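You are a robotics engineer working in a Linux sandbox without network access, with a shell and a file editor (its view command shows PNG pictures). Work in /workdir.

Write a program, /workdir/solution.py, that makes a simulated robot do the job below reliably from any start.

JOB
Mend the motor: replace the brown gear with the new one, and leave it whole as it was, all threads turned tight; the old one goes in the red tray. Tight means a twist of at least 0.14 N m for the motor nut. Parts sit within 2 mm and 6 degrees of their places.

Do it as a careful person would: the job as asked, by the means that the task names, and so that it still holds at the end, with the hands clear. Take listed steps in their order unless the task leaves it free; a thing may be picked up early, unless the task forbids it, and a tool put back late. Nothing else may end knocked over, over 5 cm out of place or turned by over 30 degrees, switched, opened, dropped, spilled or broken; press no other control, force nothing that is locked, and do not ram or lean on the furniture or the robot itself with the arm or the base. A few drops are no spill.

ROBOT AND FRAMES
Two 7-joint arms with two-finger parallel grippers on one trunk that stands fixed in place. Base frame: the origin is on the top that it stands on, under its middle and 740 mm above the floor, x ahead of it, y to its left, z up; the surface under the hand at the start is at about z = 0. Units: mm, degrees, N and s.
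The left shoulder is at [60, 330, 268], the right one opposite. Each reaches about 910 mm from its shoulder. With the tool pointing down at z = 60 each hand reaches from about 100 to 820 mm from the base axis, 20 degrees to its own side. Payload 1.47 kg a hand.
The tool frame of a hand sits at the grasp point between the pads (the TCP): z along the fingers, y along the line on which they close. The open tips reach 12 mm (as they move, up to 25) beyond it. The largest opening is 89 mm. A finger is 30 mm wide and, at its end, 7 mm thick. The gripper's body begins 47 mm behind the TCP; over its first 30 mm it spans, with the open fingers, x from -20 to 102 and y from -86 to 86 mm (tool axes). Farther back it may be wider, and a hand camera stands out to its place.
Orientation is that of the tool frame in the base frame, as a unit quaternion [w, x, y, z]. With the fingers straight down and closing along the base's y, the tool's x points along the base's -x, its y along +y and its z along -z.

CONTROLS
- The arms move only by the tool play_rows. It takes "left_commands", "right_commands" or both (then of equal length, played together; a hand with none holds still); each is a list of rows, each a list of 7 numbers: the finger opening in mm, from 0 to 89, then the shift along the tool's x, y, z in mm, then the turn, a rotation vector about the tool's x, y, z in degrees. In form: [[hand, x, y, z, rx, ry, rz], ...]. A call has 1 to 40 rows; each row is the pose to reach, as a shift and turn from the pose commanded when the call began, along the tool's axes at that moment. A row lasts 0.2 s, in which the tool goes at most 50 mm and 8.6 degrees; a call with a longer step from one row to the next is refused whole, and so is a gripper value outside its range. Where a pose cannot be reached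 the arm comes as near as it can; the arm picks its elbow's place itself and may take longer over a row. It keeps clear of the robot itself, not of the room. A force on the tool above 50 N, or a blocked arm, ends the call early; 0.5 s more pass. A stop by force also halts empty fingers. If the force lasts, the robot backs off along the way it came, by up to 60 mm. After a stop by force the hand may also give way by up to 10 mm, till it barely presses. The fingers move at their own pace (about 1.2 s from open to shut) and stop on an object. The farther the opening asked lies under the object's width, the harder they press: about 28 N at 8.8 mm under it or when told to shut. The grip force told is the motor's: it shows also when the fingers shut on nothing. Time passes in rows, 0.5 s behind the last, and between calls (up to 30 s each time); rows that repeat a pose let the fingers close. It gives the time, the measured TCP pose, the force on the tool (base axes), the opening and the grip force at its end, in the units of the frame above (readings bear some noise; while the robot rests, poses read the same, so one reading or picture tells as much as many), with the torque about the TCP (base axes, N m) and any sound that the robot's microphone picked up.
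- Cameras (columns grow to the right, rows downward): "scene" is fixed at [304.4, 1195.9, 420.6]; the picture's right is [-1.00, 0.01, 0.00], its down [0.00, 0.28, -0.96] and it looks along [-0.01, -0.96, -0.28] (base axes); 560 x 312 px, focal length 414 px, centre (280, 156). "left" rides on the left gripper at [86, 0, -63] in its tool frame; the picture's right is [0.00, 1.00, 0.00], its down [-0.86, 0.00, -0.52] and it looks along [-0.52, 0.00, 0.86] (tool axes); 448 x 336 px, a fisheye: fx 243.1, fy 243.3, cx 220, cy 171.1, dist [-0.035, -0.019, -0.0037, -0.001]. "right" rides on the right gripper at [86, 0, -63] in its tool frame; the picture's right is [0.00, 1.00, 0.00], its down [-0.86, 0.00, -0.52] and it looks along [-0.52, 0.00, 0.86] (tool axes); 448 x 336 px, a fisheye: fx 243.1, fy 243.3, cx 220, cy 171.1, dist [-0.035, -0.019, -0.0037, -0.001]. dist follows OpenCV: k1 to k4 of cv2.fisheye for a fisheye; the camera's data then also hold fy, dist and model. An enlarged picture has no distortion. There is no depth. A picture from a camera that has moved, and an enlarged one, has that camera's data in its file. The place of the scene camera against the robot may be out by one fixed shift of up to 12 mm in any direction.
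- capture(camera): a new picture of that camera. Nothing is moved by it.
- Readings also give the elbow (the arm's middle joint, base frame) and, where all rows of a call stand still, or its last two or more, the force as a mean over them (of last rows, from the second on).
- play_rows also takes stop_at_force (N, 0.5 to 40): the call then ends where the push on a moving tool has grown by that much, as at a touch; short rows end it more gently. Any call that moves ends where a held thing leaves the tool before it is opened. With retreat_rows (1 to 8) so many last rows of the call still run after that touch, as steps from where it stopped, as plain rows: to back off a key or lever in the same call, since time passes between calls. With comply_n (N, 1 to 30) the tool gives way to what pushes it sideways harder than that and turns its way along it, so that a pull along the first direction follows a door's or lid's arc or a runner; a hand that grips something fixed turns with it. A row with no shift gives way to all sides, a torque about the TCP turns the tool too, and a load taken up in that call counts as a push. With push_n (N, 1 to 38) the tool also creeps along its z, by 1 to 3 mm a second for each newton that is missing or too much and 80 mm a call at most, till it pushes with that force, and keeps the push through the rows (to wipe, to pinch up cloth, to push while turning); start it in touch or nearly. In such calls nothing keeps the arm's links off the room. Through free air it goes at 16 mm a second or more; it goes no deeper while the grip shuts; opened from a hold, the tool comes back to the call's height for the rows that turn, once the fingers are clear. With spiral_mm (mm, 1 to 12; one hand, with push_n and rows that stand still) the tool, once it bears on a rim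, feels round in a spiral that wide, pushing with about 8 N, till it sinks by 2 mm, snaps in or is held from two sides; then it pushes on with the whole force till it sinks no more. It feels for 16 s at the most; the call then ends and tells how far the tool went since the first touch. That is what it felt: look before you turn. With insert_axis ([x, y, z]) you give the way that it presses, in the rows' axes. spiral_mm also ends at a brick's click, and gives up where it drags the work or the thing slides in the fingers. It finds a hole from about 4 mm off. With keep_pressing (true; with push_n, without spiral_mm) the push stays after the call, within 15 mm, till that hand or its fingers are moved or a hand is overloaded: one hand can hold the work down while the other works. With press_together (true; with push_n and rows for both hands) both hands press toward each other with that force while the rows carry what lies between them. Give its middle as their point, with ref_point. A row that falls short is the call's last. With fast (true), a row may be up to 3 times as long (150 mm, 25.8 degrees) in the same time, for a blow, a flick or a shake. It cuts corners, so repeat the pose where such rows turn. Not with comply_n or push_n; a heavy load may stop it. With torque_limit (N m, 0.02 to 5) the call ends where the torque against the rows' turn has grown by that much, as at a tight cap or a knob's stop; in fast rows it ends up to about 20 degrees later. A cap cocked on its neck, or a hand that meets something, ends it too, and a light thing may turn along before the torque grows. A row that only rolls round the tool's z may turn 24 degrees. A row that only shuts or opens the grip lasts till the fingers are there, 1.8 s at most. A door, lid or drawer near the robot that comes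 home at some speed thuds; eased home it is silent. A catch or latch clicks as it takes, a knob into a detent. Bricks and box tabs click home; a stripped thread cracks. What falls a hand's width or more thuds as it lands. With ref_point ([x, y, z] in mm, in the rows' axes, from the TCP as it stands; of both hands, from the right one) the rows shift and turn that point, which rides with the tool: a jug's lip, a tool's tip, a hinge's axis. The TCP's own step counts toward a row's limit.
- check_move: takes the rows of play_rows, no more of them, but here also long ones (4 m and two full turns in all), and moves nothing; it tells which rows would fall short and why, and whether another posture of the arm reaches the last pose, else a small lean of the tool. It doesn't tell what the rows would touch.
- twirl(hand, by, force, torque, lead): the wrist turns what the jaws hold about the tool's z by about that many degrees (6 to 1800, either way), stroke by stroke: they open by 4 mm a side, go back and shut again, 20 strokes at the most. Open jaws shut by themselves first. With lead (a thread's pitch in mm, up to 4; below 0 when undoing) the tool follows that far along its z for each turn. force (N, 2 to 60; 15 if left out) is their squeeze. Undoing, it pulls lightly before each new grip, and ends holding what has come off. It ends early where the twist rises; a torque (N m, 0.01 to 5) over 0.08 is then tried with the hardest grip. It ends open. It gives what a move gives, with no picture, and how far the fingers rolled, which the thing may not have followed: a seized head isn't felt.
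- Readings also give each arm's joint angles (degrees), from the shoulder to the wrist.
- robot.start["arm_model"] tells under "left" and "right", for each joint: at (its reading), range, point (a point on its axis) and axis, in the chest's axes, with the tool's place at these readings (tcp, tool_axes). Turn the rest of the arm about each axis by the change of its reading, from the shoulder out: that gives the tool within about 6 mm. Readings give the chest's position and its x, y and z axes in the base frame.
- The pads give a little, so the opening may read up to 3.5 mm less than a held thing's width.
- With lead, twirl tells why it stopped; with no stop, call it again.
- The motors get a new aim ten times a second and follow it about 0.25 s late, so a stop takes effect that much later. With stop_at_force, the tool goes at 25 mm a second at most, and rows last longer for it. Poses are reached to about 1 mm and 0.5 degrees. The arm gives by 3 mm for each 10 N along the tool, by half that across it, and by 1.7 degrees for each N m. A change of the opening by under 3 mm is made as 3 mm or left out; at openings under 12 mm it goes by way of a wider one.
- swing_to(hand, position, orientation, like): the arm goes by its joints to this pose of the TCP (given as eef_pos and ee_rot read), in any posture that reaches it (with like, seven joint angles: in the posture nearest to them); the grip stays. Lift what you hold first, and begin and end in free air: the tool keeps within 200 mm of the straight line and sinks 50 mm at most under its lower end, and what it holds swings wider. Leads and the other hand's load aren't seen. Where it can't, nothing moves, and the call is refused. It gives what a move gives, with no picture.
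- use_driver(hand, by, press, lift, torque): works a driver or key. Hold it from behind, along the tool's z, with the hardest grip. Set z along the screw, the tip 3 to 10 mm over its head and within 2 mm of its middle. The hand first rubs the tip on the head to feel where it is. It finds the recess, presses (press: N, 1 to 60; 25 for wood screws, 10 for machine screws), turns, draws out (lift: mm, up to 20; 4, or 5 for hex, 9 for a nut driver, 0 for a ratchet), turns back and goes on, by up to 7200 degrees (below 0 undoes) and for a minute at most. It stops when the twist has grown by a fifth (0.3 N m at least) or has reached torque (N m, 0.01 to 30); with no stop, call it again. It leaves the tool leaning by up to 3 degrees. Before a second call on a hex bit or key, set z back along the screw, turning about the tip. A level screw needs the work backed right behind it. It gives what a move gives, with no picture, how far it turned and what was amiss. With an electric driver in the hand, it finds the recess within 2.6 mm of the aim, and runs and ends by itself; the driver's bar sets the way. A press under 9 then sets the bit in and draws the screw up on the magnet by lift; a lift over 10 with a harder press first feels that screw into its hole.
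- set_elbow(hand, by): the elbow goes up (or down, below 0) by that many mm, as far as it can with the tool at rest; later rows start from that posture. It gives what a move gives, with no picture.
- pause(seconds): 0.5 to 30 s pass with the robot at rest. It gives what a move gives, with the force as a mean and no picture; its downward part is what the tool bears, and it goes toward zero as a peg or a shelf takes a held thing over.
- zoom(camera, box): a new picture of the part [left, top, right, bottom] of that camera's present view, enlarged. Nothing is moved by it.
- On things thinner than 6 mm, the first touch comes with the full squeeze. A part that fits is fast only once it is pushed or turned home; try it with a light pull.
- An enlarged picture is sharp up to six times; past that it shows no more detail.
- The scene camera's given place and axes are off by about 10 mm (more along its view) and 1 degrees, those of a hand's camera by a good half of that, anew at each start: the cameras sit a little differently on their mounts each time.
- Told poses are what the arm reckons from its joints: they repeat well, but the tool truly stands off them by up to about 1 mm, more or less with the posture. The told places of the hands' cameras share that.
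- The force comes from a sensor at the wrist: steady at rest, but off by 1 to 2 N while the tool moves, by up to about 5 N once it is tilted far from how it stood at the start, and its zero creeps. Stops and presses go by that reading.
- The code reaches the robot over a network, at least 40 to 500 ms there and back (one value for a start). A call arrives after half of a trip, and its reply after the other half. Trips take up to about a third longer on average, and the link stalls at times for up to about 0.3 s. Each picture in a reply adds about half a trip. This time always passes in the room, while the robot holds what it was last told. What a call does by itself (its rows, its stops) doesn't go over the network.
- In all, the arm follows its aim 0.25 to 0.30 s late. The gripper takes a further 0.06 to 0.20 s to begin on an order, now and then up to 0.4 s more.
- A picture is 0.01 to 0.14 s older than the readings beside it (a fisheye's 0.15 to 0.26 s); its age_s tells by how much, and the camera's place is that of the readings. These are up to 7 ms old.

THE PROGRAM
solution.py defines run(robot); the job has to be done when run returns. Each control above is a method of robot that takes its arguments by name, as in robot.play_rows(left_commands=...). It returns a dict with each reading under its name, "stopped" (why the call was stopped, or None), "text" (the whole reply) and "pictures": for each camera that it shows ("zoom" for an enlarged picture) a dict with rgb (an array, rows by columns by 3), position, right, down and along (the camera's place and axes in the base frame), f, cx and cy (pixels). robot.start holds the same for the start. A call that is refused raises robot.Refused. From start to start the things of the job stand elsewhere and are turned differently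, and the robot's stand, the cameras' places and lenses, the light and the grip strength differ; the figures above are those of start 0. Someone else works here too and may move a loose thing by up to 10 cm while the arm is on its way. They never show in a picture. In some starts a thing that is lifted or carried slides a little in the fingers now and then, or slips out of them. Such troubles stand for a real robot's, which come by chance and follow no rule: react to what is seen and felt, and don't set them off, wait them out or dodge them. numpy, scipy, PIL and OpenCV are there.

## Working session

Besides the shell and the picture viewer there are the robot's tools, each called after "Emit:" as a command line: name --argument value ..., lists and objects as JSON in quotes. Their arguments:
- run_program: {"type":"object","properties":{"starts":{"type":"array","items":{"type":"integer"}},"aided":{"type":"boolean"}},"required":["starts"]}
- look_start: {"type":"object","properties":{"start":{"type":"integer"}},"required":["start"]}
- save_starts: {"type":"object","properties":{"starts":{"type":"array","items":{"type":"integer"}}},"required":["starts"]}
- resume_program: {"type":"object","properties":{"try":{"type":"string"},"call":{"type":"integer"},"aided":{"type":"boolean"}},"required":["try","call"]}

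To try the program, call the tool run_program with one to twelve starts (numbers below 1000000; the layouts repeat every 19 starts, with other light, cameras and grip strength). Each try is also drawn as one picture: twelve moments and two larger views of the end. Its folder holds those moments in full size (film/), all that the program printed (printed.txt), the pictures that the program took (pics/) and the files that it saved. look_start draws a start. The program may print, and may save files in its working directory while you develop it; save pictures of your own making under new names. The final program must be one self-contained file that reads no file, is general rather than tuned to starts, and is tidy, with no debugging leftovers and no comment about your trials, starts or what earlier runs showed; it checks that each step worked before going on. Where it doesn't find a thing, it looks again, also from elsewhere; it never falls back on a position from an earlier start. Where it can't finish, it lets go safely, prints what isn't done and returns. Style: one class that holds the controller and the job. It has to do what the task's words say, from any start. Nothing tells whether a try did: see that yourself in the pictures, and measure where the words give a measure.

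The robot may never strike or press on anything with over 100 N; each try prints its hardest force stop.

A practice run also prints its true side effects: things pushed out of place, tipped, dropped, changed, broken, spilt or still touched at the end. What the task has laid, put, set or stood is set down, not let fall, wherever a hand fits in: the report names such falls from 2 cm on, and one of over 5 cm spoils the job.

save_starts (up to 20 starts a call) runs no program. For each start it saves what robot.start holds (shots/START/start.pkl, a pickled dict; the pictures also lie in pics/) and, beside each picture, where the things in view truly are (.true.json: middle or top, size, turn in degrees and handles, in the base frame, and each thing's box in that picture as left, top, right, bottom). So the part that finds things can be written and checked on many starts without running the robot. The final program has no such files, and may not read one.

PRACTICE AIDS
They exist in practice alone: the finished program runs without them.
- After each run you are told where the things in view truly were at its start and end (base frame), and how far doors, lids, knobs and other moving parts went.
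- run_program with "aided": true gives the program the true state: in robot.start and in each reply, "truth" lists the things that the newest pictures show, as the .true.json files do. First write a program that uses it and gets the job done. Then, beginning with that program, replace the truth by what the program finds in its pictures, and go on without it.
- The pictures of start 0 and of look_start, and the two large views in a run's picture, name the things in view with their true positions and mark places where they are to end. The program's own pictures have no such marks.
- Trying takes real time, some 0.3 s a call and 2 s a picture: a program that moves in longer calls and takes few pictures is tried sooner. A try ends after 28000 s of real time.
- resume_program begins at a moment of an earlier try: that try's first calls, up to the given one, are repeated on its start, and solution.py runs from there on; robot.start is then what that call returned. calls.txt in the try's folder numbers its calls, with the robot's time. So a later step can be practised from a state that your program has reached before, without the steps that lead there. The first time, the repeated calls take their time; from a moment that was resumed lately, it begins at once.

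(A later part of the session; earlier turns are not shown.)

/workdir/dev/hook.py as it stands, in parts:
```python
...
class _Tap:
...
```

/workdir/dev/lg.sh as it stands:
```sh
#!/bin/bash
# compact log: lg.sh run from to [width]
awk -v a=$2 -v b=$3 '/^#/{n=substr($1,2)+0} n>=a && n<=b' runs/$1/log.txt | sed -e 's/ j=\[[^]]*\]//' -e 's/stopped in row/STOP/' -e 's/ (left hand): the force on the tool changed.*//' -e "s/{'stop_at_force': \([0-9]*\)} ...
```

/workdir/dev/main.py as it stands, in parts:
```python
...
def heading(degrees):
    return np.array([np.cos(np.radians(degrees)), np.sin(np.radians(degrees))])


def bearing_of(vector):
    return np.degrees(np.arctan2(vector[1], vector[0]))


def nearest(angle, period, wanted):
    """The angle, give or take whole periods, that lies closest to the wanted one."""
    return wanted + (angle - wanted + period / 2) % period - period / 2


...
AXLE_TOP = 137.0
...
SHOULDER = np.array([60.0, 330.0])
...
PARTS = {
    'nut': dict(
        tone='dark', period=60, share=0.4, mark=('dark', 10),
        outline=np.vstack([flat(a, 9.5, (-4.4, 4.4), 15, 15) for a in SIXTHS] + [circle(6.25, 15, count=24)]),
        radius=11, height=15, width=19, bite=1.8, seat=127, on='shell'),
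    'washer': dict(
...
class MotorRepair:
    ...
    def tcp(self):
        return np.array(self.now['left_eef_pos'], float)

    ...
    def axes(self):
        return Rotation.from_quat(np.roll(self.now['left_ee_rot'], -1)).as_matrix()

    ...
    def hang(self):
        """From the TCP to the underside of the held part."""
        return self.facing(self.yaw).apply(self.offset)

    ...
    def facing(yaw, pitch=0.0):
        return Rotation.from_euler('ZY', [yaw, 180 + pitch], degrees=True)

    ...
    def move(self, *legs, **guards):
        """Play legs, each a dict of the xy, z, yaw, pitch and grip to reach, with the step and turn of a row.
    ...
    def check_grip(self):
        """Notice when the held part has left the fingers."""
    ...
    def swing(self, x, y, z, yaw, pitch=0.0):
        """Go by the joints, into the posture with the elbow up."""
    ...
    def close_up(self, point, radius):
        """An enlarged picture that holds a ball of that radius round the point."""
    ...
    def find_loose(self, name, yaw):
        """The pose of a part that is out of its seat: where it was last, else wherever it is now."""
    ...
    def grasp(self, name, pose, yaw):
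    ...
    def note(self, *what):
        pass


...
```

```bash
cd /workdir && dev/lg.sh 020_start13 96 230 130 | grep -v "^#[0-9]* zoom *$"
```

```text
#96 zoom gear [288.0, 303.0, 81.0] y-135.0 t0
 fit gear set loose=0 share=0.88 [ 262.1 296.52 75. -104.73 0. 0. ] [ 0.36 0.11 0. -0.22 0. 0. ]
#97 zoom gear [451.0, 532.0, 26.0] y-135.0 t0; gear [255.0, 270.0, 81.0] y-135.0 t0
 brownness 0.02
 brownness 0.03
 brownness 0.2
#98 t=218.9 play p=[242.8, 315.6, 181.8] y=135.2 F=[0.4, 0.0, 0.1] Mz=0.0 w=30.8 
 fit gear set loose=0 share=0.73 [262.28 296.42 75. 135.53 0. 0. ] [ 0.18 -0.1 0. 0.25 0. 0. ]
#100 t=221.3 play p=[242.7, 314.8, 117.5] y=135.3 F=[0.0, 0.2, -0.1] Mz=0.0 w=48.0 
#101 t=222.8 play sf5 p=[243.4, 315.7, 102.0] y=135.3 F=[0.3, 0.1, 0.1] Mz=-0.01 w=48.0 
#102 t=224.9 play p=[243.4, 315.7, 102.0] y=135.3 F=[-0.2, 0.1, 0.1] Mz=-0.01 w=38.0 
#103 t=227.7 play sf14 p=[243.3, 315.5, 156.7] y=135.3 F=[0.1, 0.2, -0.2] Mz=0.0 w=38.0 
#104 t=231.7 play p=[485.0, 630.8, 219.9] y=135.2 F=[-0.2, -0.1, -0.4] Mz=0.0 w=38.0 
#105 capture brown gear [486.0, 630.0, 199.0] y-135.0 t0
 tray [540.4 585.2 45. ]
#106 t=234.4 play p=[540.3, 585.5, 59.3] y=135.3 F=[0.0, -0.2, -0.3] Mz=0.01 w=38.0 
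#107 t=236.9 play sf3 p=[540.7, 585.5, 40.3] y=135.3 F=[0.0, -0.2, 0.5] Mz=0.0 w=38.0 STOP 10
#108 t=238.0 paus {'seconds': 0.5} p=[540.7, 585.8, 40.3] y=135.3 F=[0.1, 0.1, 0.3] Mz=0.0 w=38.0 
#109 t=240.0 play p=[540.2, 585.0, 85.2] y=135.3 F=[0.1, 0.4, -0.3] Mz=-0.01 w=47.2 
#110 t=241.8 play p=[521.6, 604.5, 125.0] y=135.3 F=[0.0, 0.1, 0.0] Mz=0.0 w=47.2 
#111 zoom brown gear [542.0, 585.0, 22.0] y-135.0 t0
 fit brown gear loose=1 share=1.00 [541.45 585.23 16.85 135.53 -0.19 -0.29] [ 0.75 -0.57 0.85 0. -0.19 -0.29]
 fit brown gear loose=0 share=1.00 [541.16 585.49 16. 135.53 0. 0. ] [ 0.46 -0.31 0. 0. 0. 0. ]
 brownness 0.2
#112 t=244.8 play p=[430.3, 550.4, 125.1] y=135.2 F=[-0.1, 0.1, 0.1] Mz=0.0 w=47.2 
 fit new gear loose=1 share=1.00 [451.58 531.73 21.06 0. -0.01 -0.36] [ 2.08 0.93 1.06 0. -0.01 -0.36]
 fit new gear loose=0 share=1.00 [451.22 532.02 20. 0. 0. 0. ] [1.72 1.22 0. 0. 0. 0. ]
 brownness 0.02
#114 t=246.7 play p=[450.8, 532.8, 62.0] y=135.3 F=[0.2, 0.3, 0.1] Mz=0.0 w=47.2 
#115 t=248.1 play sf5 p=[451.2, 532.1, 46.3] y=135.3 F=[-0.2, -0.2, 0.1] Mz=0.0 w=47.2 
#116 t=250.1 play p=[451.3, 532.2, 46.3] y=135.3 F=[0.0, 0.0, 0.1] Mz=0.0 w=38.0 
#117 t=253.9 play p=[242.8, 315.8, 181.7] y=135.3 F=[0.0, 0.2, -0.6] Mz=0.0 w=38.0 
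#118 zoom gear [243.0, 316.0, 161.0] y-135.0 t0; gear [288.0, 303.0, 81.0] y-135.0 t0
 fit gear set loose=0 share=0.59 [262.45 296.5 75. 135.39 0. 0. ] [0.17 0.09 0. 0.12 0. 0. ]
 fit new gear loose=1 share=1.00 [242.94 315.7 155.35 0. 0.06 -0.33] [ 0.14 -0.1 -0.05 0. 0.06 -0.33]
 fit new gear loose=0 share=1.00 [242.93 315.65 155.4 0. 0. 0. ] [ 0.13 -0.15 0. 0. 0. 0. ]
 brownness 0.03
 offset [ 0.19 0.02 26.3 ]
#120 t=255.3 play p=[243.0, 315.7, 181.8] y=135.3 F=[0.4, 0.2, -0.4] Mz=0.0 w=38.0 
#121 t=259.3 play sf10 p=[243.7, 315.5, 101.8] y=135.3 F=[-1.5, -0.5, 5.4] Mz=0.02 w=38.0 
 lowered 0.5
#122 t=261.7 play p=[243.0, 315.6, 144.8] y=135.3 F=[0.3, -0.2, 0.0] Mz=0.0 w=47.2 
#123 t=263.3 play p=[242.8, 315.4, 136.1] y=135.3 F=[0.4, 0.1, -0.2] Mz=0.0 w=22.0 
#124 t=265.6 play sf8 p=[244.0, 315.8, 112.1] y=135.3 F=[-0.4, 0.0, 1.7] Mz=0.0 w=22.0 STOP 9
 proud new gear -0.12
#125 t=267.1 play p=[243.2, 315.2, 176.9] y=135.3 F=[0.3, 0.0, -0.4] Mz=-0.01 w=22.0 
#126 t=268.9 swin {'position': [262.4491561388504, 296.50271665854365, 200.0]} p=[262.9, 296.3, 200.0] y=-133.5 F=[0.4, -0.3, -0.4
#127 t=271.5 play p=[390.1, 445.3, 124.9] y=-133.5 F=[0.5, 0.3, -0.1] Mz=0.01 w=32.0 
#128 zoom gear [244.0, 316.0, 81.0] y-135.0 t0
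 fit retainer loose=1 share=0.71 [ 408.86 465.64 12.43 -103.82 0.12 0.58] [-0.08 0.31 0.43 0.01 0.12 0.58]
 fit retainer loose=0 share=0.68 [ 408.76 465.49 12. -103.77 0. 0. ] [-0.18 0.16 0. 0.05 0. 0. ]
#129 t=274.7 play p=[409.1, 465.3, 59.4] y=-133.5 F=[0.3, 0.2, 0.1] Mz=0.0 w=32.0 
#130 t=276.1 play sf5 p=[409.1, 465.4, 41.6] y=-133.5 F=[0.0, 0.2, 0.0] Mz=0.0 w=32.0 
#131 t=277.5 play p=[409.0, 465.5, 41.5] y=-133.5 F=[0.2, 0.3, 0.3] Mz=0.0 w=22.0 
#132 t=281.1 play p=[243.9, 277.3, 181.7] y=-133.5 F=[0.3, 0.6, -0.3] Mz=0.0 w=22.0 
#133 zoom gear [255.0, 270.0, 81.0] y-135.0 t0; blue gear retainer [239.0, 282.0, 159.0] y-134.0 t0
 fit gear set loose=0 share=0.81 [262.29 296.94 75. 135.17 0. 0. ] [-0.16 0.44 0. -0.11 0. 0. ]
 fit retainer loose=1 share=0.37 [ 242.78 276.77 150.95 -104.46 0.86 1.18] [-1.12 -0.53 -1.25 -0.7 0.86 1.18]
 fit retainer loose=0 share=0.32 [ 243.58 277.61 152.2 -103.15 0. 0. ] [-0.32 0.31 0. 0.6 0. 0. ]
 offset [ 0. -0.45 29.5 ]
#135 t=283.4 play p=[244.0, 277.4, 181.7] y=-135.2 F=[0.7, 0.1, -0.2] Mz=-0.01 w=22.0 
#136 t=284.6 play p=[262.7, 296.6, 181.4] y=-135.2 F=[0.2, 0.6, -0.3] Mz=0.0 w=22.0 
#137 t=288.0 play sf10 p=[262.7, 296.4, 116.3] y=-135.2 F=[-0.3, -0.1, 2.2] Mz=0.02 w=22.0 
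 lowered -0.2
#138 t=289.9 play p=[262.6, 296.8, 160.3] y=-135.2 F=[0.3, -0.1, -0.5] Mz=-0.01 w=30.8 
#139 t=291.4 play p=[262.0, 296.9, 150.3] y=-135.3 F=[0.1, 0.1, -0.1] Mz=0.0 w=14.8 
#140 t=293.8 play sf8 p=[262.5, 296.6, 125.9] y=-135.2 F=[0.4, 0.0, 0.0] Mz=0.0 w=14.8 STOP 9
 proud retainer -0.27
#141 t=295.0 play p=[262.1, 297.0, 177.2] y=-135.2 F=[0.2, 0.2, -0.4] Mz=-0.01 w=14.8 
#142 t=297.8 play p=[440.7, 397.2, 124.7] y=-133.8 F=[0.3, 0.3, 0.0] Mz=0.0 w=38.0 
#143 zoom gear [289.0, 303.0, 81.0] y-135.0 t0; blue gear retainer [258.0, 301.0, 94.0] y-135.0 t0
 fit bearing loose=1 share=1.00 [ 459.62 417.01 12.41 -133.75 0.11 0.23] [ 0.27 -0.08 0.41 0. 0.11 0.23]
 fit bearing loose=0 share=1.00 [ 459.54 416.89 12. -133.75 0. 0. ] [ 0.19 -0.21 0. 0. 0. 0. ]
#144 t=299.8 play p=[459.9, 416.8, 49.8] y=-133.7 F=[0.1, -0.2, -0.2] Mz=0.0 w=38.0 
#145 t=301.0 play sf5 p=[459.5, 416.3, 37.6] y=-133.8 F=[0.1, 0.1, 0.3] Mz=0.0 w=38.0 
#146 t=302.4 play p=[459.8, 417.3, 37.3] y=-133.7 F=[0.2, 0.3, 0.0] Mz=0.0 w=28.0 
#147 t=306.0 play p=[243.8, 277.5, 181.7] y=-133.7 F=[0.3, -0.1, -0.5] Mz=0.0 w=27.6 
#148 zoom axle bearing [243.0, 277.0, 161.0] y-143.0 t1
 fit gear set loose=0 share=0.66 [262.29 296.49 75. 135.07 0. 0. ] [ 0.01 -0.46 0. -0.2 0. 0. ]
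 fit bearing loose=1 share=1.00 [ 243.46 277.22 156.97 -133.75 0.69 0.44] [-0.34 -0.28 0.57 0. 0.69 0.44]
 fit bearing loose=0 share=0.98 [ 243.09 276.68 156.4 -133.75 0. 0. ] [-0.71 -0.82 0. 0. 0. 0. ]
 offset [-1.08 0.05 25.3 ]
#150 t=307.6 play p=[263.0, 297.1, 181.4] y=-133.7 F=[0.1, 0.2, -0.5] Mz=-0.02 w=27.6 
#151 t=309.8 play sf6 p=[263.6, 296.9, 158.9] y=-133.8 F=[1.6, 0.3, -0.6] Mz=-0.01 w=27.6 STOP 7
#152 t=310.8 paus {'seconds': 0.5} p=[263.6, 296.9, 158.9] y=-133.7 F=[1.3, 0.1, -1.0] Mz=-0.01 w=27.6 
 bearing touch 133.6
#153 t=313.8 play p=[262.9, 296.7, 152.7] y=-134.5 F=[-2.7, -3.6, 4.3] Mz=-0.09 w=27.2 
#154 t=316.9 play p=[263.0, 296.7, 144.2] y=-134.4 F=[-2.5, -3.1, 4.5] Mz=-0.08 w=27.2 
#155 t=319.9 play p=[263.0, 296.9, 135.7] y=-134.5 F=[-3.5, -2.4, 5.2] Mz=-0.09 w=27.2 
#156 t=322.9 play p=[263.0, 296.9, 127.2] y=-133.9 F=[-3.0, -2.2, 6.0] Mz=-0.05 w=27.2 
#157 t=325.3 play p=[263.3, 297.5, 171.0] y=-133.8 F=[0.0, 0.1, -0.5] Mz=-0.02 w=37.2 
#158 t=326.5 play p=[262.2, 296.6, 158.3] y=-133.9 F=[0.1, 0.4, -0.2] Mz=-0.01 w=15.2 
#159 t=329.3 play sf32 p=[263.1, 295.7, 133.9] y=-133.8 F=[0.1, -0.1, 0.2] Mz=-0.01 w=17.2 STOP 10
 proud bearing -0.27
#160 t=330.6 play p=[262.4, 296.6, 176.8] y=-133.8 F=[0.3, 0.0, -0.3] Mz=-0.01 w=14.8 
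#161 t=332.8 play p=[386.6, 335.3, 149.5] y=-133.8 F=[0.0, 0.1, 0.1] Mz=0.0 w=53.6 
#162 zoom axle bearing [263.0, 296.0, 105.0] y-147.0 t0; motor nut [480.0, 449.0, 20.0] y16.0 t0; motor parts board [409.0, 398.0,
 fit shell loose=1 share=1.00 [ 404.87 355.21 11.69 -254.73 0.16 0.21] [-0.33 0.25 -0.31 -0.08 0.16 0.21]
 fit shell loose=0 share=1.00 [ 405.25 355.11 12. -254.66 0. 0. ] [ 0.05 0.15 0. -0.01 0. 0. ]
#163 t=335.1 play p=[405.3, 355.2, 121.1] y=-104.5 F=[0.2, 0.4, -0.1] Mz=0.0 w=53.6 
#164 t=336.7 play sf5 p=[405.4, 355.1, 97.9] y=-104.5 F=[0.2, 0.4, 0.1] Mz=-0.01 w=53.6 
#165 t=338.7 play p=[405.4, 355.0, 97.7] y=-104.5 F=[-1.2, 0.7, 0.1] Mz=0.01 w=44.0 
#166 t=342.1 play p=[213.0, 244.6, 237.4] y=-133.8 F=[0.1, 0.4, -4.4] Mz=-0.01 w=44.0 
#167 zoom gear [256.0, 270.0, 81.0] y-135.0 t0; motor shell [212.0, 245.0, 191.0] y-164.0 t0
 fit bearing loose=0 share=0.89 [ 262.65 297.19 101. -133.75 0. 0. ] [0.36 0.7 0. 0. 0. 0. ]
#168 zoom gear [244.0, 316.0, 81.0] y-135.0 t0
 fit shell loose=1 share=1.00 [ 212.26 245.15 151.91 -284.1 0.5 0.14] [-0.74 0.55 0.21 -0.35 0.5 0.14]
 fit shell loose=0 share=0.99 [ 212.26 244.29 151.7 -283.84 0. 0. ] [-0.74 -0.31 0. -0.08 0. 0. ]
 offset [-0.73 -0.32 85.7 ]
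#169 t=343.6 play p=[212.7, 244.7, 237.7] y=-104.7 F=[0.0, 0.4, -4.3] Mz=-0.02 w=44.0 
#170 t=345.3 play p=[263.3, 297.9, 237.0] y=-104.5 F=[-0.2, 0.3, -4.1] Mz=0.0 w=44.0 
#171 t=350.3 play sf10 p=[263.5, 297.4, 129.6] y=-104.5 F=[-0.7, -0.5, -1.2] Mz=0.0 w=44.0 
 lowered -0.1
#172 t=352.3 play p=[263.7, 297.8, 172.6] y=-104.5 F=[0.0, 0.0, -0.2] Mz=-0.01 w=53.6 
#173 t=354.1 play p=[262.5, 297.2, 170.7] y=-104.5 F=[0.1, -0.1, 0.1] Mz=-0.01 w=21.6 
#174 t=356.4 play sf8 p=[262.8, 297.0, 146.7] y=-104.7 F=[-0.6, 0.1, 0.5] Mz=-0.02 w=21.6 STOP 9
 proud shell -0.52
#175 t=357.4 play p=[262.7, 297.3, 177.0] y=-104.5 F=[0.0, 0.0, -0.2] Mz=-0.02 w=21.6 
#176 t=360.4 play p=[490.1, 394.4, 124.9] y=-133.7 F=[0.5, 0.2, -0.3] Mz=-0.01 w=34.4 
#177 zoom motor shell [263.0, 297.0, 83.0] y-135.0 t0
 fit washer loose=1 share=0.80 [ 508.56 413.91 12.91 -133.75 0.78 -0.3 ] [ 0.15 -0.22 0.91 0. 0.78 -0.3 ]
 fit washer loose=0 share=0.81 [ 508.33 413.64 12. -133.75 0. 0. ] [-0.08 -0.49 0. 0. 0. 0. ]
#178 t=362.4 play p=[508.6, 413.5, 46.4] y=-133.6 F=[0.0, 0.3, 0.0] Mz=0.0 w=34.4 
#179 t=363.4 play sf5 p=[508.9, 413.5, 37.4] y=-133.6 F=[0.4, 0.4, -0.2] Mz=0.0 w=34.4 
#180 t=364.6 play p=[508.9, 413.5, 37.4] y=-133.6 F=[0.2, 0.3, 0.1] Mz=0.0 w=24.8 
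#181 t=368.5 play p=[244.3, 277.9, 181.7] y=-133.6 F=[0.2, 0.2, -0.1] Mz=-0.01 w=24.4 
#182 zoom red axle washer [245.0, 278.0, 159.0] y-144.0 t0
 fit shell loose=0 share=1.00 [ 262.98 296.85 44. -254.87 0. 0. ] [ 0.33 -0.34 0. -0.23 0. 0. ]
 fit washer loose=1 share=0.83 [ 243.88 277.5 155.13 -133.75 -0.31 1.07] [-0.42 -0.4 -1.17 0. -0.31 1.07]
 fit washer loose=0 share=0.80 [ 244.71 278.38 156.3 -133.75 0. 0. ] [0.41 0.48 0. 0. 0. 0. ]
 offset [ 0.63 -0.03 25.4 ]
#184 t=369.9 play p=[263.1, 296.4, 181.4] y=-133.6 F=[0.1, 0.0, 0.0] Mz=-0.01 w=24.4 
#185 t=372.1 play sf10 p=[263.2, 296.0, 147.1] y=-133.7 F=[-1.1, 0.8, 3.5] Mz=0.01 w=24.4 
 lowered -0.3
#186 t=374.6 play p=[262.8, 296.4, 191.5] y=-133.6 F=[0.3, 0.1, -0.4] Mz=-0.01 w=34.0 
#187 t=376.4 play p=[262.6, 296.5, 176.3] y=-133.6 F=[0.0, 0.0, -0.4] Mz=0.0 w=15.2 
#188 t=378.7 play sf8 p=[263.9, 296.7, 151.8] y=-133.6 F=[-0.3, 0.2, 0.6] Mz=0.0 w=15.2 STOP 9
 proud washer -0.37
#189 t=379.7 play p=[263.2, 296.9, 177.0] y=-133.6 F=[0.2, -0.2, -0.2] Mz=-0.01 w=15.2 
#190 t=382.6 play p=[460.9, 429.3, 124.6] y=-133.6 F=[0.2, 0.1, -0.3] Mz=-0.01 w=29.2 
#191 zoom red axle washer [263.0, 296.0, 125.0] y-147.0 t0
 fit nut loose=1 share=0.94 [ 479.34 449.07 12.17 -103.66 0.25 0.12] [ 0.09 -0.14 0.17 -0.01 0.25 0.12]
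 fit nut loose=0 share=0.94 [ 479.34 448.97 12. -103.59 0. 0. ] [ 0.08 -0.24 0. 0.06 0. 0. ]
#192 t=384.7 play p=[480.0, 448.1, 58.2] y=-133.6 F=[0.2, -0.1, 0.1] Mz=0.0 w=29.2 
#193 t=386.1 play sf5 p=[479.8, 448.8, 38.9] y=-133.6 F=[0.1, -0.3, -0.3] Mz=0.0 w=29.2 
#194 t=387.3 play p=[479.8, 448.8, 38.9] y=-133.6 F=[0.0, -0.1, -0.1] Mz=0.01 w=19.2 
#195 t=391.6 play p=[265.9, 270.3, 181.7] y=-85.1 F=[0.0, 0.0, -0.1] Mz=0.0 w=19.2 
#196 zoom motor nut [266.0, 270.0, 162.0] y65.0 t0
 fit shell loose=0 share=0.97 [ 263.04 296.93 44. -254.82 0. 0. ] [ 0.06 0.09 0. -0.18 0. 0. ]
 fit nut loose=1 share=0.72 [265.75 270.02 154.44 -55.37 0.04 0.47] [-0.15 -0.28 -0.36 -0.62 0.04 0.47]
 fit nut loose=0 share=0.72 [265.81 270.41 154.8 -54.76 0. 0. ] [-0.09 0.11 0. -0.01 0. 0. ]
 offset [ 0.12 -0.08 26.9 ]
#198 t=393.3 play p=[263.2, 296.4, 181.7] y=-85.1 F=[0.0, 0.3, 0.2] Mz=-0.01 w=19.2 
#199 t=395.6 play sf4 p=[263.0, 296.7, 161.3] y=-85.1 F=[-0.4, 0.3, 0.2] Mz=0.0 w=19.2 STOP 9
#200 t=396.7 paus {'seconds': 0.5} p=[263.0, 296.7, 161.3] y=-85.1 F=[-0.2, 0.2, -0.1] Mz=-0.01 w=19.2 
 nut touch 134.4
#201 t=398.9 play {'torque_limit': 0.12} p=[262.8, 295.8, 161.2] y=94.9 F=[-3.4, -5.0, 3.6] Mz=0.0 w=19.2 
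#202 t=404.9 play {'torque_limit': 0.12} p=[263.0, 295.9, 159.1] y=94.9 F=[-2.1, -4.9, 1.0] Mz=0.02 w=19.2 
#203 t=411.2 play {'torque_limit': 0.12} p=[262.9, 296.4, 159.1] y=95.3 F=[0.1, -0.2, 0.2] Mz=0.01 w=19.2 
#204 t=417.0 play {'torque_limit': 0.12} p=[263.0, 296.8, 158.4] y=95.3 F=[0.0, 0.3, -0.2] Mz=-0.01 w=19.2 
#205 t=423.2 play {'torque_limit': 0.12} p=[263.1, 296.3, 157.4] y=95.2 F=[-0.5, -0.1, -0.1] Mz=-0.01 w=18.8 
#206 t=429.0 play {'torque_limit': 0.12} p=[263.0, 296.2, 157.1] y=95.2 F=[-0.2, -0.3, 0.1] Mz=-0.01 w=18.8 
#207 t=434.6 play {'torque_limit': 0.12} p=[262.8, 296.8, 156.3] y=95.1 F=[-0.3, 0.3, -0.2] Mz=0.01 w=18.8 
#208 t=440.0 play {'torque_limit': 0.12} p=[262.7, 296.7, 156.1] y=95.1 F=[-0.4, 0.1, 0.4] Mz=0.01 w=19.2 
#209 t=445.8 play {'torque_limit': 0.12} p=[262.7, 297.0, 155.2] y=95.4 F=[-0.2, 0.6, 0.1] Mz=-0.02 w=18.8 
#210 t=451.2 play {'torque_limit': 0.12} p=[262.8, 296.8, 154.6] y=95.1 F=[-0.3, -1.2, 0.1] Mz=-0.03 w=18.8 
#211 t=456.9 play {'torque_limit': 0.12} p=[262.8, 297.3, 154.4] y=95.1 F=[-2.3, 4.7, 1.1] Mz=0.01 w=18.8 
#212 t=463.2 play {'torque_limit': 0.12} p=[263.0, 296.5, 153.4] y=96.5 F=[-1.1, -0.3, 0.3] Mz=-0.18 w=18.8 STOP 19 (left hand): t
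#213 t=464.2 paus {'seconds': 0.5} p=[263.0, 296.5, 153.3] y=96.6 F=[0.4, 0.4, 0.0] Mz=0.02 w=19.2 
 nut seated 11 -263.51 126.4
#214 t=468.2 play p=[262.5, 296.0, 153.6] y=-143.4 F=[1.0, -5.0, 0.2] Mz=-0.06 w=18.8 
#215 t=469.3 play {'torque_limit': 0.22} p=[262.5, 296.1, 153.5] y=-145.6 F=[-0.3, -0.4, 0.2] Mz=-0.12 w=19.2 STOP 3 (left hand): 
#216 t=470.4 paus {'seconds': 0.5} p=[262.5, 296.1, 153.5] y=-145.3 F=[-1.3, 0.7, 1.0] Mz=0.05 w=18.8 
#217 t=471.4 paus {'seconds': 0.5} p=[262.5, 296.1, 153.5] y=-145.2 F=[-0.2, -0.5, 0.4] Mz=-0.02 w=18.8 
 tight 2.04 [-0.05 -0.1 -0.02] 18.8
#218 t=473.6 play p=[262.1, 296.3, 199.3] y=-145.2 F=[-0.1, 0.1, -0.1] Mz=-0.02 w=28.4 
#219 t=475.2 play p=[262.7, 297.4, 191.7] y=-145.2 F=[-0.3, 0.1, 0.2] Mz=-0.01 w=15.2 
#220 t=477.6 play sf8 p=[263.0, 297.0, 166.6] y=-145.3 F=[0.2, 0.4, -0.2] Mz=-0.01 w=10.0 STOP 9
 proud nut -0.57
#221 t=478.4 play p=[262.4, 296.9, 176.7] y=-145.3 F=[-0.2, 0.2, 0.1] Mz=-0.02 w=15.2 
#222 t=481.3 play p=[345.4, 385.1, 299.6] y=-133.5 F=[-0.3, 0.1, -0.1] Mz=-0.02 w=15.2 
```

```bash
cd /workdir && dev/lg.sh 020_start3 1 16 260 | grep -v "^#[0-9]* zoom *$" | grep -v " play "; sed -n '/^#3[6-9]/p;/^#40/p' runs/020_start3/log.txt | cut -c1-330
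```

```text
#2 t=3.6 swin {'position': [340.0, 390.0, 400.0]} p=[340.2, 389.6, 399.7] y=-45.4 F=[0.2, -0.3, -0.3] Mz=-0.01 w=88.8 
#4 capture gear [416.0, 426.0, 26.0] y-135.0 t0; motor shell [227.0, 190.0, 83.0] y-135.0 t0; red axle washer [227.0, 190.0, 124.0] y-135.0 t0; motor nut [227.0, 190.0, 134.0] y-135.0 t0; motor parts board [373.0, 291.0, 10.0] y-135.0 t0; red tray [504.0, 479.
 fit shell loose=1 share=0.78 [236.26 194.41 43.98 -14.89 -0.29 -0.49] [ -0.24 -5.09 -0.02 -14.89 -0.29 -0.49]
 fit shell loose=0 share=0.78 [235.59 194.84 44. -15.11 0. 0. ] [ -0.91 -4.66 0. -15.11 0. 0. ]
#7 zoom hub motor leaflet [446.0, 43.0, 133.0] y-134.0 t0
 fit shell loose=1 share=0.83 [ 231.88 182.01 45.55 -134.68 -0.51 0.33] [ -3.71 -12.83 1.55 13.32 -0.51 0.33]
 fit shell loose=1 share=0.94 [ 231.9 182.24 44.85 -134.71 -0.78 0.5 ] [-0.43 -0.46 0.85 13.29 -0.78 0.5 ]
 fit shell loose=1 share=0.79 [ 232.07 182.39 45.17 -134.77 -0.56 0.46] [-0.26 -0.32 1.17 13.23 -0.56 0.46]
 fit shell loose=1 share=0.74 [ 218.65 191.9 45.27 -134.81 0.69 -0.18] [-13.67 9.19 1.27 13.19 0.69 -0.18]
 calibration [ -7.88 1.59 1.72 0.41 -0.24 0.07 226.99 189.67] [ 0.02 -0.15 0.12 0.02 0.1 0.02 -0.05 0.03 -0.08 -0.02 0.03 -0.05]
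 survey [226.99 189.67] [504.1 478.6 45. ] -133.8 [[415.6 426.1]
 [312.1 181.6]] [371.64 245.15 367.78 362.47 416.86 315.4 450.06 283.56 528. 208.81]
 fit nut loose=0 share=0.92 [ 227.18 189.8 127. -314.98 0. 0. ] [ 0.19 0.12 0. -26.98 0. 0. ]
#36 t=108.1 play {'stop_at_force': 7} p=[228.5, 189.9, 176.5] y=-105.0 F=[0.1, 0.2, -0.6] Mz=0.0 w=19.2 j=[3, -62, 33, 164, 30, 75, 87] 
#37 t=111.4 play  p=[528.3, 208.6, 109.5] y=-133.8 F=[0.2, 0.1, -0.7] Mz=0.01 w=19.2 j=[-17, 14, 33, 123, -10, 45, 68] stops so far: 1, the hardest at 50 N | stopped in row 14 (left hand): the force on the tool passed its limit at 50 N (the readings are from after the stop); the commanded pose is now the measured one
#38 t=112.5 paus {'seconds': 0.5} p=[528.5, 208.8, 110.0] y=-133.8 F=[0.1, 0.1, -0.7] Mz=0.01 w=19.2 j=[-17, 14, 33, 123, -10, 45, 68] stops so far: 1, the hardest at 50 N
#39 t=114.0 play  p=[529.9, 208.1, 104.0] y=-133.8 F=[0.2, 0.0, -0.6] Mz=0.01 w=19.2 j=[-17, 15, 32, 124, -10, 44, 68] stops so far: 2, the hardest at 50 N | stopped in row 4 (left hand): the force on the tool passed its limit at 50 N (the readings are from after the stop); the commanded pose is now the measured one
#40 t=115.1 paus {'seconds': 0.5} p=[530.0, 208.1, 104.4] y=-133.8 F=[0.1, 0.1, -0.5] Mz=0.01 w=19.2 j=[-17, 14, 32, 124, -10, 44, 68] stops so far: 2, the hardest at 50 N
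```

```bash
cd /workdir && dev/lg.sh 020_start12 186 203 150 | grep -v "^#[0-9]* zoom *$"; echo; grep -n -B9 "SETBACK the retainer" runs/020_start12/log.txt | sed -e 's/ j=\[[^]]*\]//' -e 's/  */ /g' | cut -c1-150; echo; grep -n "proud bearing" runs/020_start0/log.txt;  dev/lg.sh 020_start0 147 186 150 | grep -v "^#[0-9]* zoom *$"
```

```text
 fit shell loose=1 share=1.00 [ 176. 210.87 146.71 -276.33 0.25 0.34] [-0.5 0.37 -6.89 7.55 0.25 0.34]
 offset [-0.08 -0.62 91.29]
#187 t=394.3 play p=[177.5, 210.0, 237.7] y=-112.5 F=[0.0, -0.1, -3.9] Mz=0.0 w=40.9 
#188 t=396.0 play p=[228.0, 261.8, 237.7] y=-112.6 F=[-0.1, -0.3, -3.9] Mz=0.0 w=40.9 
#189 t=400.3 play sf10 p=[227.7, 261.3, 158.7] y=-112.6 F=[-0.3, -0.1, -4.1] Mz=0.0 w=40.9 STOP 18
#190 t=401.4 paus {'seconds': 0.5} p=[227.7, 261.2, 159.0] y=-112.6 F=[-0.9, 0.3, -4.4] Mz=0.0 w=40.9 
 lowered 23.71
#191 t=414.4 play {'push_n': 8, 'spiral_mm': 3} p=[225.8, 260.8, 134.1] y=-112.7 F=[2.3, 0.1, -1.3] Mz=0.02 w=40.3 the left tool went since the first 
#192 t=415.6 paus {'seconds': 0.5} p=[225.8, 260.8, 134.1] y=-112.7 F=[1.3, 0.5, -2.7] Mz=-0.02 w=40.3 
 lowered -1.19
#193 t=417.7 play p=[225.5, 260.4, 179.1] y=-112.7 F=[0.2, -0.1, 0.5] Mz=0.01 w=53.1 
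#194 t=418.9 play p=[226.7, 259.9, 171.3] y=-112.7 F=[-0.4, 0.0, 0.7] Mz=0.0 w=22.4 
#195 t=421.3 play sf8 p=[226.9, 259.7, 146.9] y=-112.7 F=[-0.7, 0.0, 1.6] Mz=0.0 w=22.4 STOP 9
 proud shell -0.32
#196 t=422.4 play p=[226.6, 260.4, 177.3] y=-112.7 F=[0.0, -0.2, 0.3] Mz=0.0 w=22.4 
#197 t=425.3 play p=[430.4, 335.4, 128.8] y=-133.9 F=[-0.2, -0.1, 0.3] Mz=0.01 w=35.3 
#198 zoom axle bearing [227.0, 261.0, 105.0] y-149.0 t0; motor shell [226.0, 261.0, 83.0] y-135.0 t0
 fit washer loose=1 share=0.80 [ 449.58 355.67 13.33 -133.88 0.62 -0.34] [ 0.34 0.58 1.33 0. 0.62 -0.34]
 fit washer loose=0 share=0.83 [ 449.27 355.33 12. -133.88 0. 0. ] [0.02 0.24 0. 0. 0. 0. ]
#199 t=427.5 play p=[450.5, 356.0, 50.0] y=-133.9 F=[0.0, -0.2, 0.6] Mz=0.01 w=35.3 
#200 t=428.6 play sf5 p=[450.2, 356.2, 41.8] y=-133.9 F=[0.0, -0.1, 0.6] Mz=0.01 w=35.3 
#201 t=430.0 play p=[450.1, 356.2, 42.0] y=-133.9 F=[-0.1, 0.0, 1.4] Mz=0.0 w=0.0 
#202 t=432.3 play p=[449.6, 355.5, 86.5] y=-133.9 F=[0.0, -0.3, 0.3] Mz=0.01 w=34.0 
 SETBACK the washer could not be gripped
#203 t=434.2 play p=[430.5, 336.1, 127.9] y=-133.9 F=[0.1, -0.2, 0.5] Mz=0.0 w=34.0 

185-#132 t=288.5 play p=[367.0, 434.0, 59.6] y=-134.2 F=[-0.2, -0.1, 0.5] Mz=0.0 w=32.0 
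186-#133 t=290.0 play {'stop_at_force': 5} p=[367.5, 434.0, 41.7] y=-134.2 F=[0.1, -0.1, 0.6] Mz=0.0 w=32.0 
187-#134 t=291.5 play p=[367.4, 434.0, 41.8] y=-134.2 F=[-0.1, -0.1, 0.9] Mz=0.0 w=22.1 
188-#135 t=295.1 play p=[206.7, 241.9, 181.2] y=-133.8 F=[0.3, -0.2, 0.3] Mz=0.0 w=21.4 
189-#136 zoom gear [220.0, 235.0, 81.0] y-135.0 t0; gear [253.0, 268.0, 81.0] y-135.0 t0; blue gear retainer [202.0, 246.0, 160.0] y-126.0 t0
190- fit gear set loose=0 share=0.85 [226.56 261.1 75. 135.07 0. 0. ] [0.5 0.06 0. 0.29 0. 0. ]
191-#137 zoom 
192- fit retainer loose=1 share=0.32 [205.51 241.33 150.49 -98.24 -2.41 3.71] [-1.19 -0.57 -0.91 5.64 -2.41 3.71]
193- offset [-1.24 -0.46 30.71]
194: SETBACK the retainer has shifted in the fingers

227:    proud bearing 3.93
259:    proud bearing 1.63
292:    proud bearing 1.93
325:    proud bearing 2.33
359:    proud bearing 2.33
392:    proud bearing 2.43
#147 t=332.0 play p=[419.1, 388.6, 50.0] y=-134.1 F=[0.1, 0.0, 0.2] Mz=0.01 w=38.1 
#148 t=333.4 play sf5 p=[418.9, 388.5, 37.5] y=-134.1 F=[0.0, 0.2, 0.0] Mz=0.01 w=38.1 
#149 t=335.0 play p=[419.1, 388.5, 37.7] y=-134.1 F=[0.1, 0.3, 0.4] Mz=0.02 w=28.0 
#150 t=338.8 play p=[207.8, 242.0, 181.1] y=-134.2 F=[0.3, 0.1, -0.2] Mz=0.02 w=28.0 
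#151 zoom gear [220.0, 235.0, 81.0] y-134.0 t0; axle bearing [207.0, 242.0, 159.0] y-136.0 t0
 fit gear set loose=0 share=0.71 [226.91 260.37 75. 135.01 0. 0. ] [ 0.18 -0.25 0. 0.21 0. 0. ]
#152 zoom gear [208.0, 280.0, 81.0] y-135.0 t0; axle bearing [208.0, 242.0, 159.0] y-136.0 t0
 fit bearing loose=1 share=1.00 [ 207.7 242.28 155.73 -134.05 0.01 0.03] [-0.1 0.28 0.33 0. 0.01 0.03]
 fit bearing loose=0 share=1.00 [ 207.45 242. 155.4 -134.05 0. 0. ] [-0.35 -0. 0. 0. 0. 0. ]
 offset [-0.25 -0.25 25.7 ]
#153 t=341.1 play p=[227.6, 260.0, 182.2] y=-134.2 F=[-0.2, 0.0, -0.3] Mz=0.01 w=28.0 
#154 t=343.4 play sf6 p=[227.8, 260.1, 159.7] y=-134.2 F=[2.2, -0.8, -1.5] Mz=0.0 w=28.0 STOP 7
#155 t=344.6 paus {'seconds': 0.5} p=[227.8, 260.1, 159.7] y=-134.2 F=[2.3, -1.0, -1.7] Mz=-0.01 w=28.0 
 bearing touch 134.0
#156 t=347.8 play p=[228.1, 260.6, 154.2] y=-135.0 F=[-1.3, 2.0, 6.7] Mz=-0.15 w=27.3 
#157 t=351.0 play p=[227.7, 260.3, 146.6] y=-134.9 F=[-0.1, 4.4, 9.6] Mz=-0.15 w=27.3 
#158 t=354.2 play p=[227.9, 260.6, 138.4] y=-135.1 F=[0.9, 3.1, 7.5] Mz=-0.12 w=27.3 
#159 t=357.4 play p=[227.9, 260.7, 129.8] y=-135.2 F=[-0.4, 4.1, 8.0] Mz=-0.14 w=27.3 
#160 t=360.0 play p=[227.5, 260.9, 170.9] y=-134.1 F=[0.2, 0.1, -0.1] Mz=0.01 w=37.1 
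#161 t=361.8 play p=[226.8, 260.7, 158.4] y=-134.1 F=[0.2, 0.0, -0.2] Mz=0.01 w=15.0 
#162 t=364.6 play sf32 p=[227.9, 259.3, 138.1] y=-134.4 F=[0.6, -0.1, 0.7] Mz=0.01 w=17.5 STOP 10
 proud bearing 3.93
#163 t=365.8 play p=[226.8, 260.6, 176.6] y=-133.9 F=[0.5, -0.3, -0.3] Mz=0.01 w=14.7 
 SETBACK the bearing did not sit in its place
#164 t=367.2 play p=[208.3, 241.0, 176.8] y=-133.9 F=[0.3, 0.1, -0.1] Mz=0.01 w=37.4 
#165 zoom axle bearing [227.0, 261.0, 108.0] y-151.0 t1
 fit bearing loose=1 share=0.73 [ 227.5 260.76 104.97 -134.05 0.41 0.29] [0.6 0.39 0.04 0. 0.41 0.29]
 fit bearing loose=0 share=0.74 [ 227.52 260.7 104.93 -134.05 0. 0. ] [0.61 0.33 0. 0. 0. 0. ]
#166 t=369.2 play p=[227.6, 260.4, 142.8] y=-133.9 F=[-0.2, -0.2, 0.3] Mz=0.02 w=37.4 
#167 t=370.6 play sf5 p=[227.4, 261.0, 130.0] y=-133.9 F=[0.2, 0.0, 0.0] Mz=0.02 w=37.4 
#168 t=372.2 play p=[227.8, 260.7, 130.2] y=-133.9 F=[2.1, -1.5, 0.0] Mz=0.01 w=27.3 
#169 t=375.4 play p=[227.4, 260.7, 136.8] y=-134.5 F=[0.2, -1.4, -6.5] Mz=-0.11 w=27.3 
#170 t=378.5 play p=[227.3, 260.5, 146.2] y=-134.0 F=[0.2, 0.4, -5.5] Mz=-0.01 w=27.3 
#171 t=381.7 play p=[227.4, 260.5, 154.8] y=-134.0 F=[0.3, -0.5, -6.4] Mz=-0.08 w=27.3 
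#172 t=385.0 play p=[227.8, 261.0, 166.1] y=-133.9 F=[0.2, -0.1, -0.4] Mz=0.01 w=27.3 
#173 t=386.8 play p=[208.2, 240.6, 181.6] y=-134.2 F=[0.4, 0.0, -0.3] Mz=0.01 w=27.3 
#174 zoom axle bearing [208.0, 241.0, 160.0] y-150.0 t0
 fit gear set loose=0 share=0.71 [227.01 260.39 75. 135.03 0. 0. ] [0.1 0.02 0. 0.23 0. 0. ]
 fit bearing loose=1 share=1.00 [ 207.97 241.23 156.2 -134.05 0.34 0.16] [-0.23 0.63 -0.12 0. 0.34 0.16]
 fit bearing loose=0 share=1.00 [ 208.09 241.3 156.33 -134.05 0. 0. ] [-0.11 0.7 0. 0. 0. 0. ]
 offset [ 0.42 -0.57 25.27]
#176 t=389.2 play p=[227.3, 260.0, 181.9] y=-134.2 F=[0.3, -0.1, -0.4] Mz=0.01 w=27.3 
#177 t=391.5 play sf6 p=[227.5, 260.3, 160.4] y=-134.2 F=[0.5, -0.1, 0.4] Mz=0.02 w=27.3 STOP 7
#178 t=392.7 paus {'seconds': 0.5} p=[227.5, 260.3, 160.4] y=-134.2 F=[0.6, 0.2, -0.2] Mz=0.01 w=27.3 
 bearing touch 135.13
#179 t=395.9 play p=[227.5, 260.3, 154.6] y=-135.1 F=[0.7, 3.3, 6.4] Mz=-0.13 w=27.3 
#180 t=399.2 play p=[228.1, 260.5, 146.6] y=-134.8 F=[0.4, 2.8, 8.2] Mz=-0.11 w=27.3 
#181 t=402.4 play p=[228.1, 260.3, 137.6] y=-135.1 F=[0.4, 4.9, 8.5] Mz=-0.15 w=27.3 
#182 t=405.6 play p=[228.2, 260.4, 128.9] y=-134.9 F=[-0.5, 4.7, 8.4] Mz=-0.15 w=27.3 
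#183 t=408.2 play p=[227.1, 260.0, 170.3] y=-133.8 F=[0.5, -0.1, -0.1] Mz=0.01 w=37.1 
#184 t=410.2 play p=[226.8, 260.9, 158.3] y=-133.8 F=[0.3, 0.0, 0.0] Mz=0.01 w=15.0 
#185 t=413.1 play sf32 p=[228.4, 259.6, 135.8] y=-134.1 F=[0.4, -0.1, 0.4] Mz=0.02 w=18.5 STOP 10
 proud bearing 1.63
#186 t=414.5 play p=[226.7, 260.0, 177.5] y=-134.1 F=[0.5, -0.2, -0.3] Mz=0.0 w=15.0 
 SETBACK the bearing did not sit in its place
```

```bash
cd /workdir && cat > dev/ed.py <<'EOF'
class Ed:
    def __init__(s, path='dev/main.py'): s.path = path; s.t = open(path).read()
    def rep(s, a, b):
        assert s.t.count(a) == 1, (s.t.count(a), a); s.t = s.t.replace(a, b)
    def between(s, a, b, new):
        assert s.t.count(a) == 1, (s.t.count(a), a); i = s.t.index(a); k = s.t.index(b, i); s.t = s.t[:i] + new + s.t[k:]
    def save(s):
        compile(s.t, s.path, 'exec'); open(s.path, 'w').write(s.t)
EOF
python3 - <<'EOF'
import sys; sys.path.insert(0, 'dev')
from ed import Ed
e = Ed()
e.rep("""        self.aim, self.yaw, self.pitch, self.grip = self.tcp, 0.0, 0.0, 89.0
""", """        self.aim, self.yaw, self.pitch, self.grip = self.tcp, 0.0, 0.0, 89.0
        self.stopped_at = None      # the tool's rotation, if a stop has made it the commanded one
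""")
e.between("        for first in range(0, len(poses), 40):", "    def check_grip", '''        for first in range(0, len(poses), 40):
            batch, before = poses[first:first + 40], self.yaw
            back = self.turn.inv()
            rows = [np.r_[g, back.apply(p - self.aim), (back * self.facing(y, n)).as_rotvec(degrees=True)].tolist()
                    for g, p, y, n in batch]
            self.now = self.robot.play_rows(left_commands=rows, **guards)
            self.grip, self.aim, self.yaw, self.pitch = batch[-1]
            self.turn = self.facing(self.yaw, self.pitch)
            stopped = bool(self.now['stopped']) or np.linalg.norm(self.aim - self.tcp) > 12
            if stopped and 'stop_at_force' in guards and np.linalg.norm((self.aim - self.tcp)[:2]) < 2.5:
                self.aim = np.r_[self.aim[:2], self.tcp[2]]
            elif stopped or 'push_n' in guards:
                self.aim, self.turn, self.drifted = self.tcp, Rotation.from_matrix(self.axes), True
                self.yaw = nearest(bearing_of(self.axes[:, 1]) - 90, 360, (before + self.yaw) / 2)
            self.check_grip()
            if stopped:
                return False
        return True

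''')
e.rep("""        self.stopped_at = None      # the tool's rotation, if a stop has made it the commanded one
""", """        self.turn = self.facing(0)  # the commanded rotation; aim is the commanded place
        self.drifted = False        # whether a stop has left these two only roughly known
""")
e.rep("""        if self.now['stopped'] and self.now['left_gripper_width'] > least:
""", """        if self.now['stopped'] and not any(word in self.now['stopped'] for word in ('force', 'torque')):
""")
e.between("    def swing(self", "    def clear_right_hand", '''    def swing(self, x, y, z, yaw, pitch=0.0, like=None):
        """Go by the joints, into the posture with the elbow up unless another is given."""
        azimuth = bearing_of([x, y] - SHOULDER)
        like = like or [-azimuth - 15, -45, 15, 140, 10, 85, 175 + yaw - azimuth]
        self.now = self.robot.swing_to(
            hand='left', position=[float(x), float(y), float(z)], like=[float(a) for a in like],
            orientation=np.roll(self.facing(yaw, pitch).as_quat(), 1).tolist())
        self.aim, self.yaw, self.pitch = np.array([x, y, z], float), yaw, pitch
        self.turn, self.drifted = self.facing(yaw, pitch), bool(self.now['stopped'])
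        if self.drifted:
            self.aim, self.turn = self.tcp, Rotation.from_matrix(self.axes)
        self.check_grip()
        if self.drifted:
            raise RuntimeError('the arm did not reach its pose')

    def travel(self, xy, z, yaw=None, **more):
        """Go to a pose above everything on the way, and come to rest there."""
        yaw = self.yaw if yaw is None else yaw
        level = AXLE_TOP + 12 + (-self.hang[2] if self.held else 25)
        if np.linalg.norm(xy[:2] - self.aim[:2]) < 45 and not self.drifted:
            level = min(level, self.aim[2])
        level = max(level, z)
        legs = [dict(z=level, step=30), {}] if self.aim[2] < level - 1 else []
        if self.drifted:
            self.move(*legs, {})
            self.swing(*self.aim, self.yaw, self.pitch, like=list(self.now['left_joint angles']))
            legs = []
        if abs(yaw - self.yaw) > 35 and self.pitch == 0:
            legs.append(dict(yaw=yaw))
        legs.append(dict(xy=xy, z=level, yaw=yaw, pitch=0.0, **more))
        if level > z:
            legs += [{}, dict(z=z, step=30)]
        if not self.move(*legs, {}, {}):
            raise RuntimeError('the arm was stopped on its way')
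        self.drifted = np.linalg.norm(self.aim - self.tcp) > 1.8

''')
e.rep("""        along = (xy - self.motor) @ heading(self.home + 180)
        bare = bare & (np.linalg.norm(xy - self.motor, axis=2) > 90) & (along > 0)
        cost, spots = along + 0.05 * np.linalg.norm(xy - SHOULDER, axis=2), {}
""", """        along, aside = (xy - self.motor) @ heading(self.home + 180), np.abs((xy - self.motor) @ heading(self.home + 90))
        bare = bare & (np.hypot(along, aside) > 90) & (along > 0) & (aside < 128)
        cost, spots = along + 0.2 * aside, {}
""")
e.rep("""        bare = (np.abs(tint - grey).max(axis=2) < 0.1) & (light - usual < 0.17) & (light - usual > -0.45) & (light > 3.4)
""", """        bare = (np.abs(tint - grey).max(axis=2) < 0.1) & (light - usual < 0.17) & (light - usual > -0.45) & (light > 3.4)
        bare[:middle - 68] = bare[middle + 69:] = False
""")
e.rep(" & (along > 0) & (aside < 128)", " & (along > 0)")
e.save()
EOF
cat > /tmp/x.py <<'EOF'

def _exp(self):
    self.mount = np.array(MOUNT); self.motor = np.array([262.3, 296.5]); self.home = -133.6
    self.swing(*self.tcp, self.home, like=list(self.now['left_joint angles']))
    for name, at in (('retainer', [408.8, 465.5, 12, -103.8]), ('bearing', [459.5, 416.9, 12, 0]), ('washer', [508.3, 413.6, 12, 0]), ('shell', [405.2, 355.1, 12, -254.7])):
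        self.lying[name] = np.r_[at, 0, 0]
        for yaw in (-135, -130, -125, -120, -115):
            if yaw == -135: pose = self.find_loose(name, self.home)
            self.grasp(name, pose, yaw)
            self.move({}, {}, {}, {}, {}); self.note('WIDTH', name, yaw, self.now['left_gripper_width'])
            self.held = None; self.move(dict(grip=PARTS[name]['width'] + 10)); self.close_up(pose[:3], 40)
        self.move(dict(z=150))
MotorRepair.mend = _exp
EOF
M=$(grep -o "calibration \[[^]]*\]" runs/020_start13/log.txt | sed -e 's/calibration \[ *//' -e 's/\]//' | awk '{print $1","$2","$3","$4","$5","$6}'); echo "MOUNT=[$M]" > /tmp/m13.py; cat dev/main.py dev/hook.py /tmp/m13.py /tmp/x.py > solution.py; cat /tmp/m13.py; sed -n '124,128p;209,216p' runs/020_start13/calls.txt | cut -c1-150
```

```text
MOUNT=[-2.52,-0.23,-1.85,-0.47,-0.27,0.42]
124 265.6 s play_rows
125 267.1 s play_rows
126 268.9 s swing_to
127 271.5 s play_rows
128 271.6 s zoom
209 445.8 s play_rows
210 451.2 s play_rows
211 456.9 s play_rows
212 463.2 s play_rows
213 464.2 s pause
214 468.2 s play_rows
215 469.3 s play_rows
216 470.4 s pause
```

Emit:
resume_program --try "020_start13" --call 126 --aided true

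```text
start 13: the program crashed; ended at 269 s after 0 calls; force stops 0; side effects: none; picture: runs/021_start13/film.png
truly, at the start (base frame, mm): gear middle [451.0, 532.0, 26.0], turned -135.0 degrees; motor shell middle [262.0, 296.0, 83.0], turned -135.0 degrees; red axle washer middle [262.0, 296.0, 124.0], turned -135.0 degrees; motor nut middle [262.0, 296.0, 134.0], turned -135.0 degrees; red tray top [539.0, 585.0, 16.0], turned -135.0 degrees; hub motor leaflet middle [476.0, 167.0, 133.0], turned -136.0 degrees; motor core middle [262.0, 296.0, 74.0], turned -135.0 degrees; motor parts board middle [409.0, 398.0, 10.0], turned -135.0 degrees
truly, at the end (base frame, mm): gear middle [244.0, 316.0, 81.0], turned -135.0 degrees; gear middle [255.0, 270.0, 81.0], turned -135.0 degrees; gear middle [288.0, 303.0, 81.0], turned -135.0 degrees; blue gear retainer middle [405.0, 470.0, 19.0], turned -134.0 degrees; axle bearing middle [460.0, 417.0, 16.0], turned -135.0 degrees; motor shell middle [405.0, 355.0, 51.0], turned -135.0 degrees; red axle washer middle [509.0, 414.0, 15.0], turned -135.0 degrees; motor nut middle [479.0, 449.0, 20.0], turned 16.0 degrees; brown gear middle [542.0, 585.0, 22.0], turned -135.0 degrees; red tray top [539.0, 585.0, 16.0], turned -135.0 degrees; motor core middle [262.0, 296.0, 74.0], turned -135.0 degrees; motor parts board middle [409.0, 397.0, 10.0], turned -135.0 degrees; hub motor leaflet middle [476.0, 167.0, 133.0], turned -136.0 degrees; red tray middle [539.0, 585.0, 24.0], turned -135.0 degrees
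Traceback (most recent call last):
  File "solution.py", line 846, in run
    tap = _Tap(robot); job = MotorRepair(tap)
                             ~~~~~~~~~~~^^^^^
  File "solution.py", line 95, in __init__
    camera = robot.start['pictures']['left']
             ~~~~~~~~~~~~~~~~~~~~~~~^^^^^^^^
KeyError: 'left'
```

```bash
cd /workdir && python3 - <<'EOF'
import sys; sys.path.insert(0, 'dev')
from ed import Ed
e = Ed('dev/hook.py')
if 'resumed' not in e.t:
    e.rep("    tap = _Tap(robot); job = MotorRepair(tap)\n", """    tap = _Tap(robot)
    if 'left' not in robot.start.get('pictures', {}):   # resumed
        tap.start = dict(tap.pause(seconds=0.5), pictures=tap.capture(camera='left')['pictures'])
    job = MotorRepair(tap)
""")
e.save()
EOF
cat dev/main.py dev/hook.py /tmp/m13.py /tmp/x.py > solution.py
```

```text
(no output)
```

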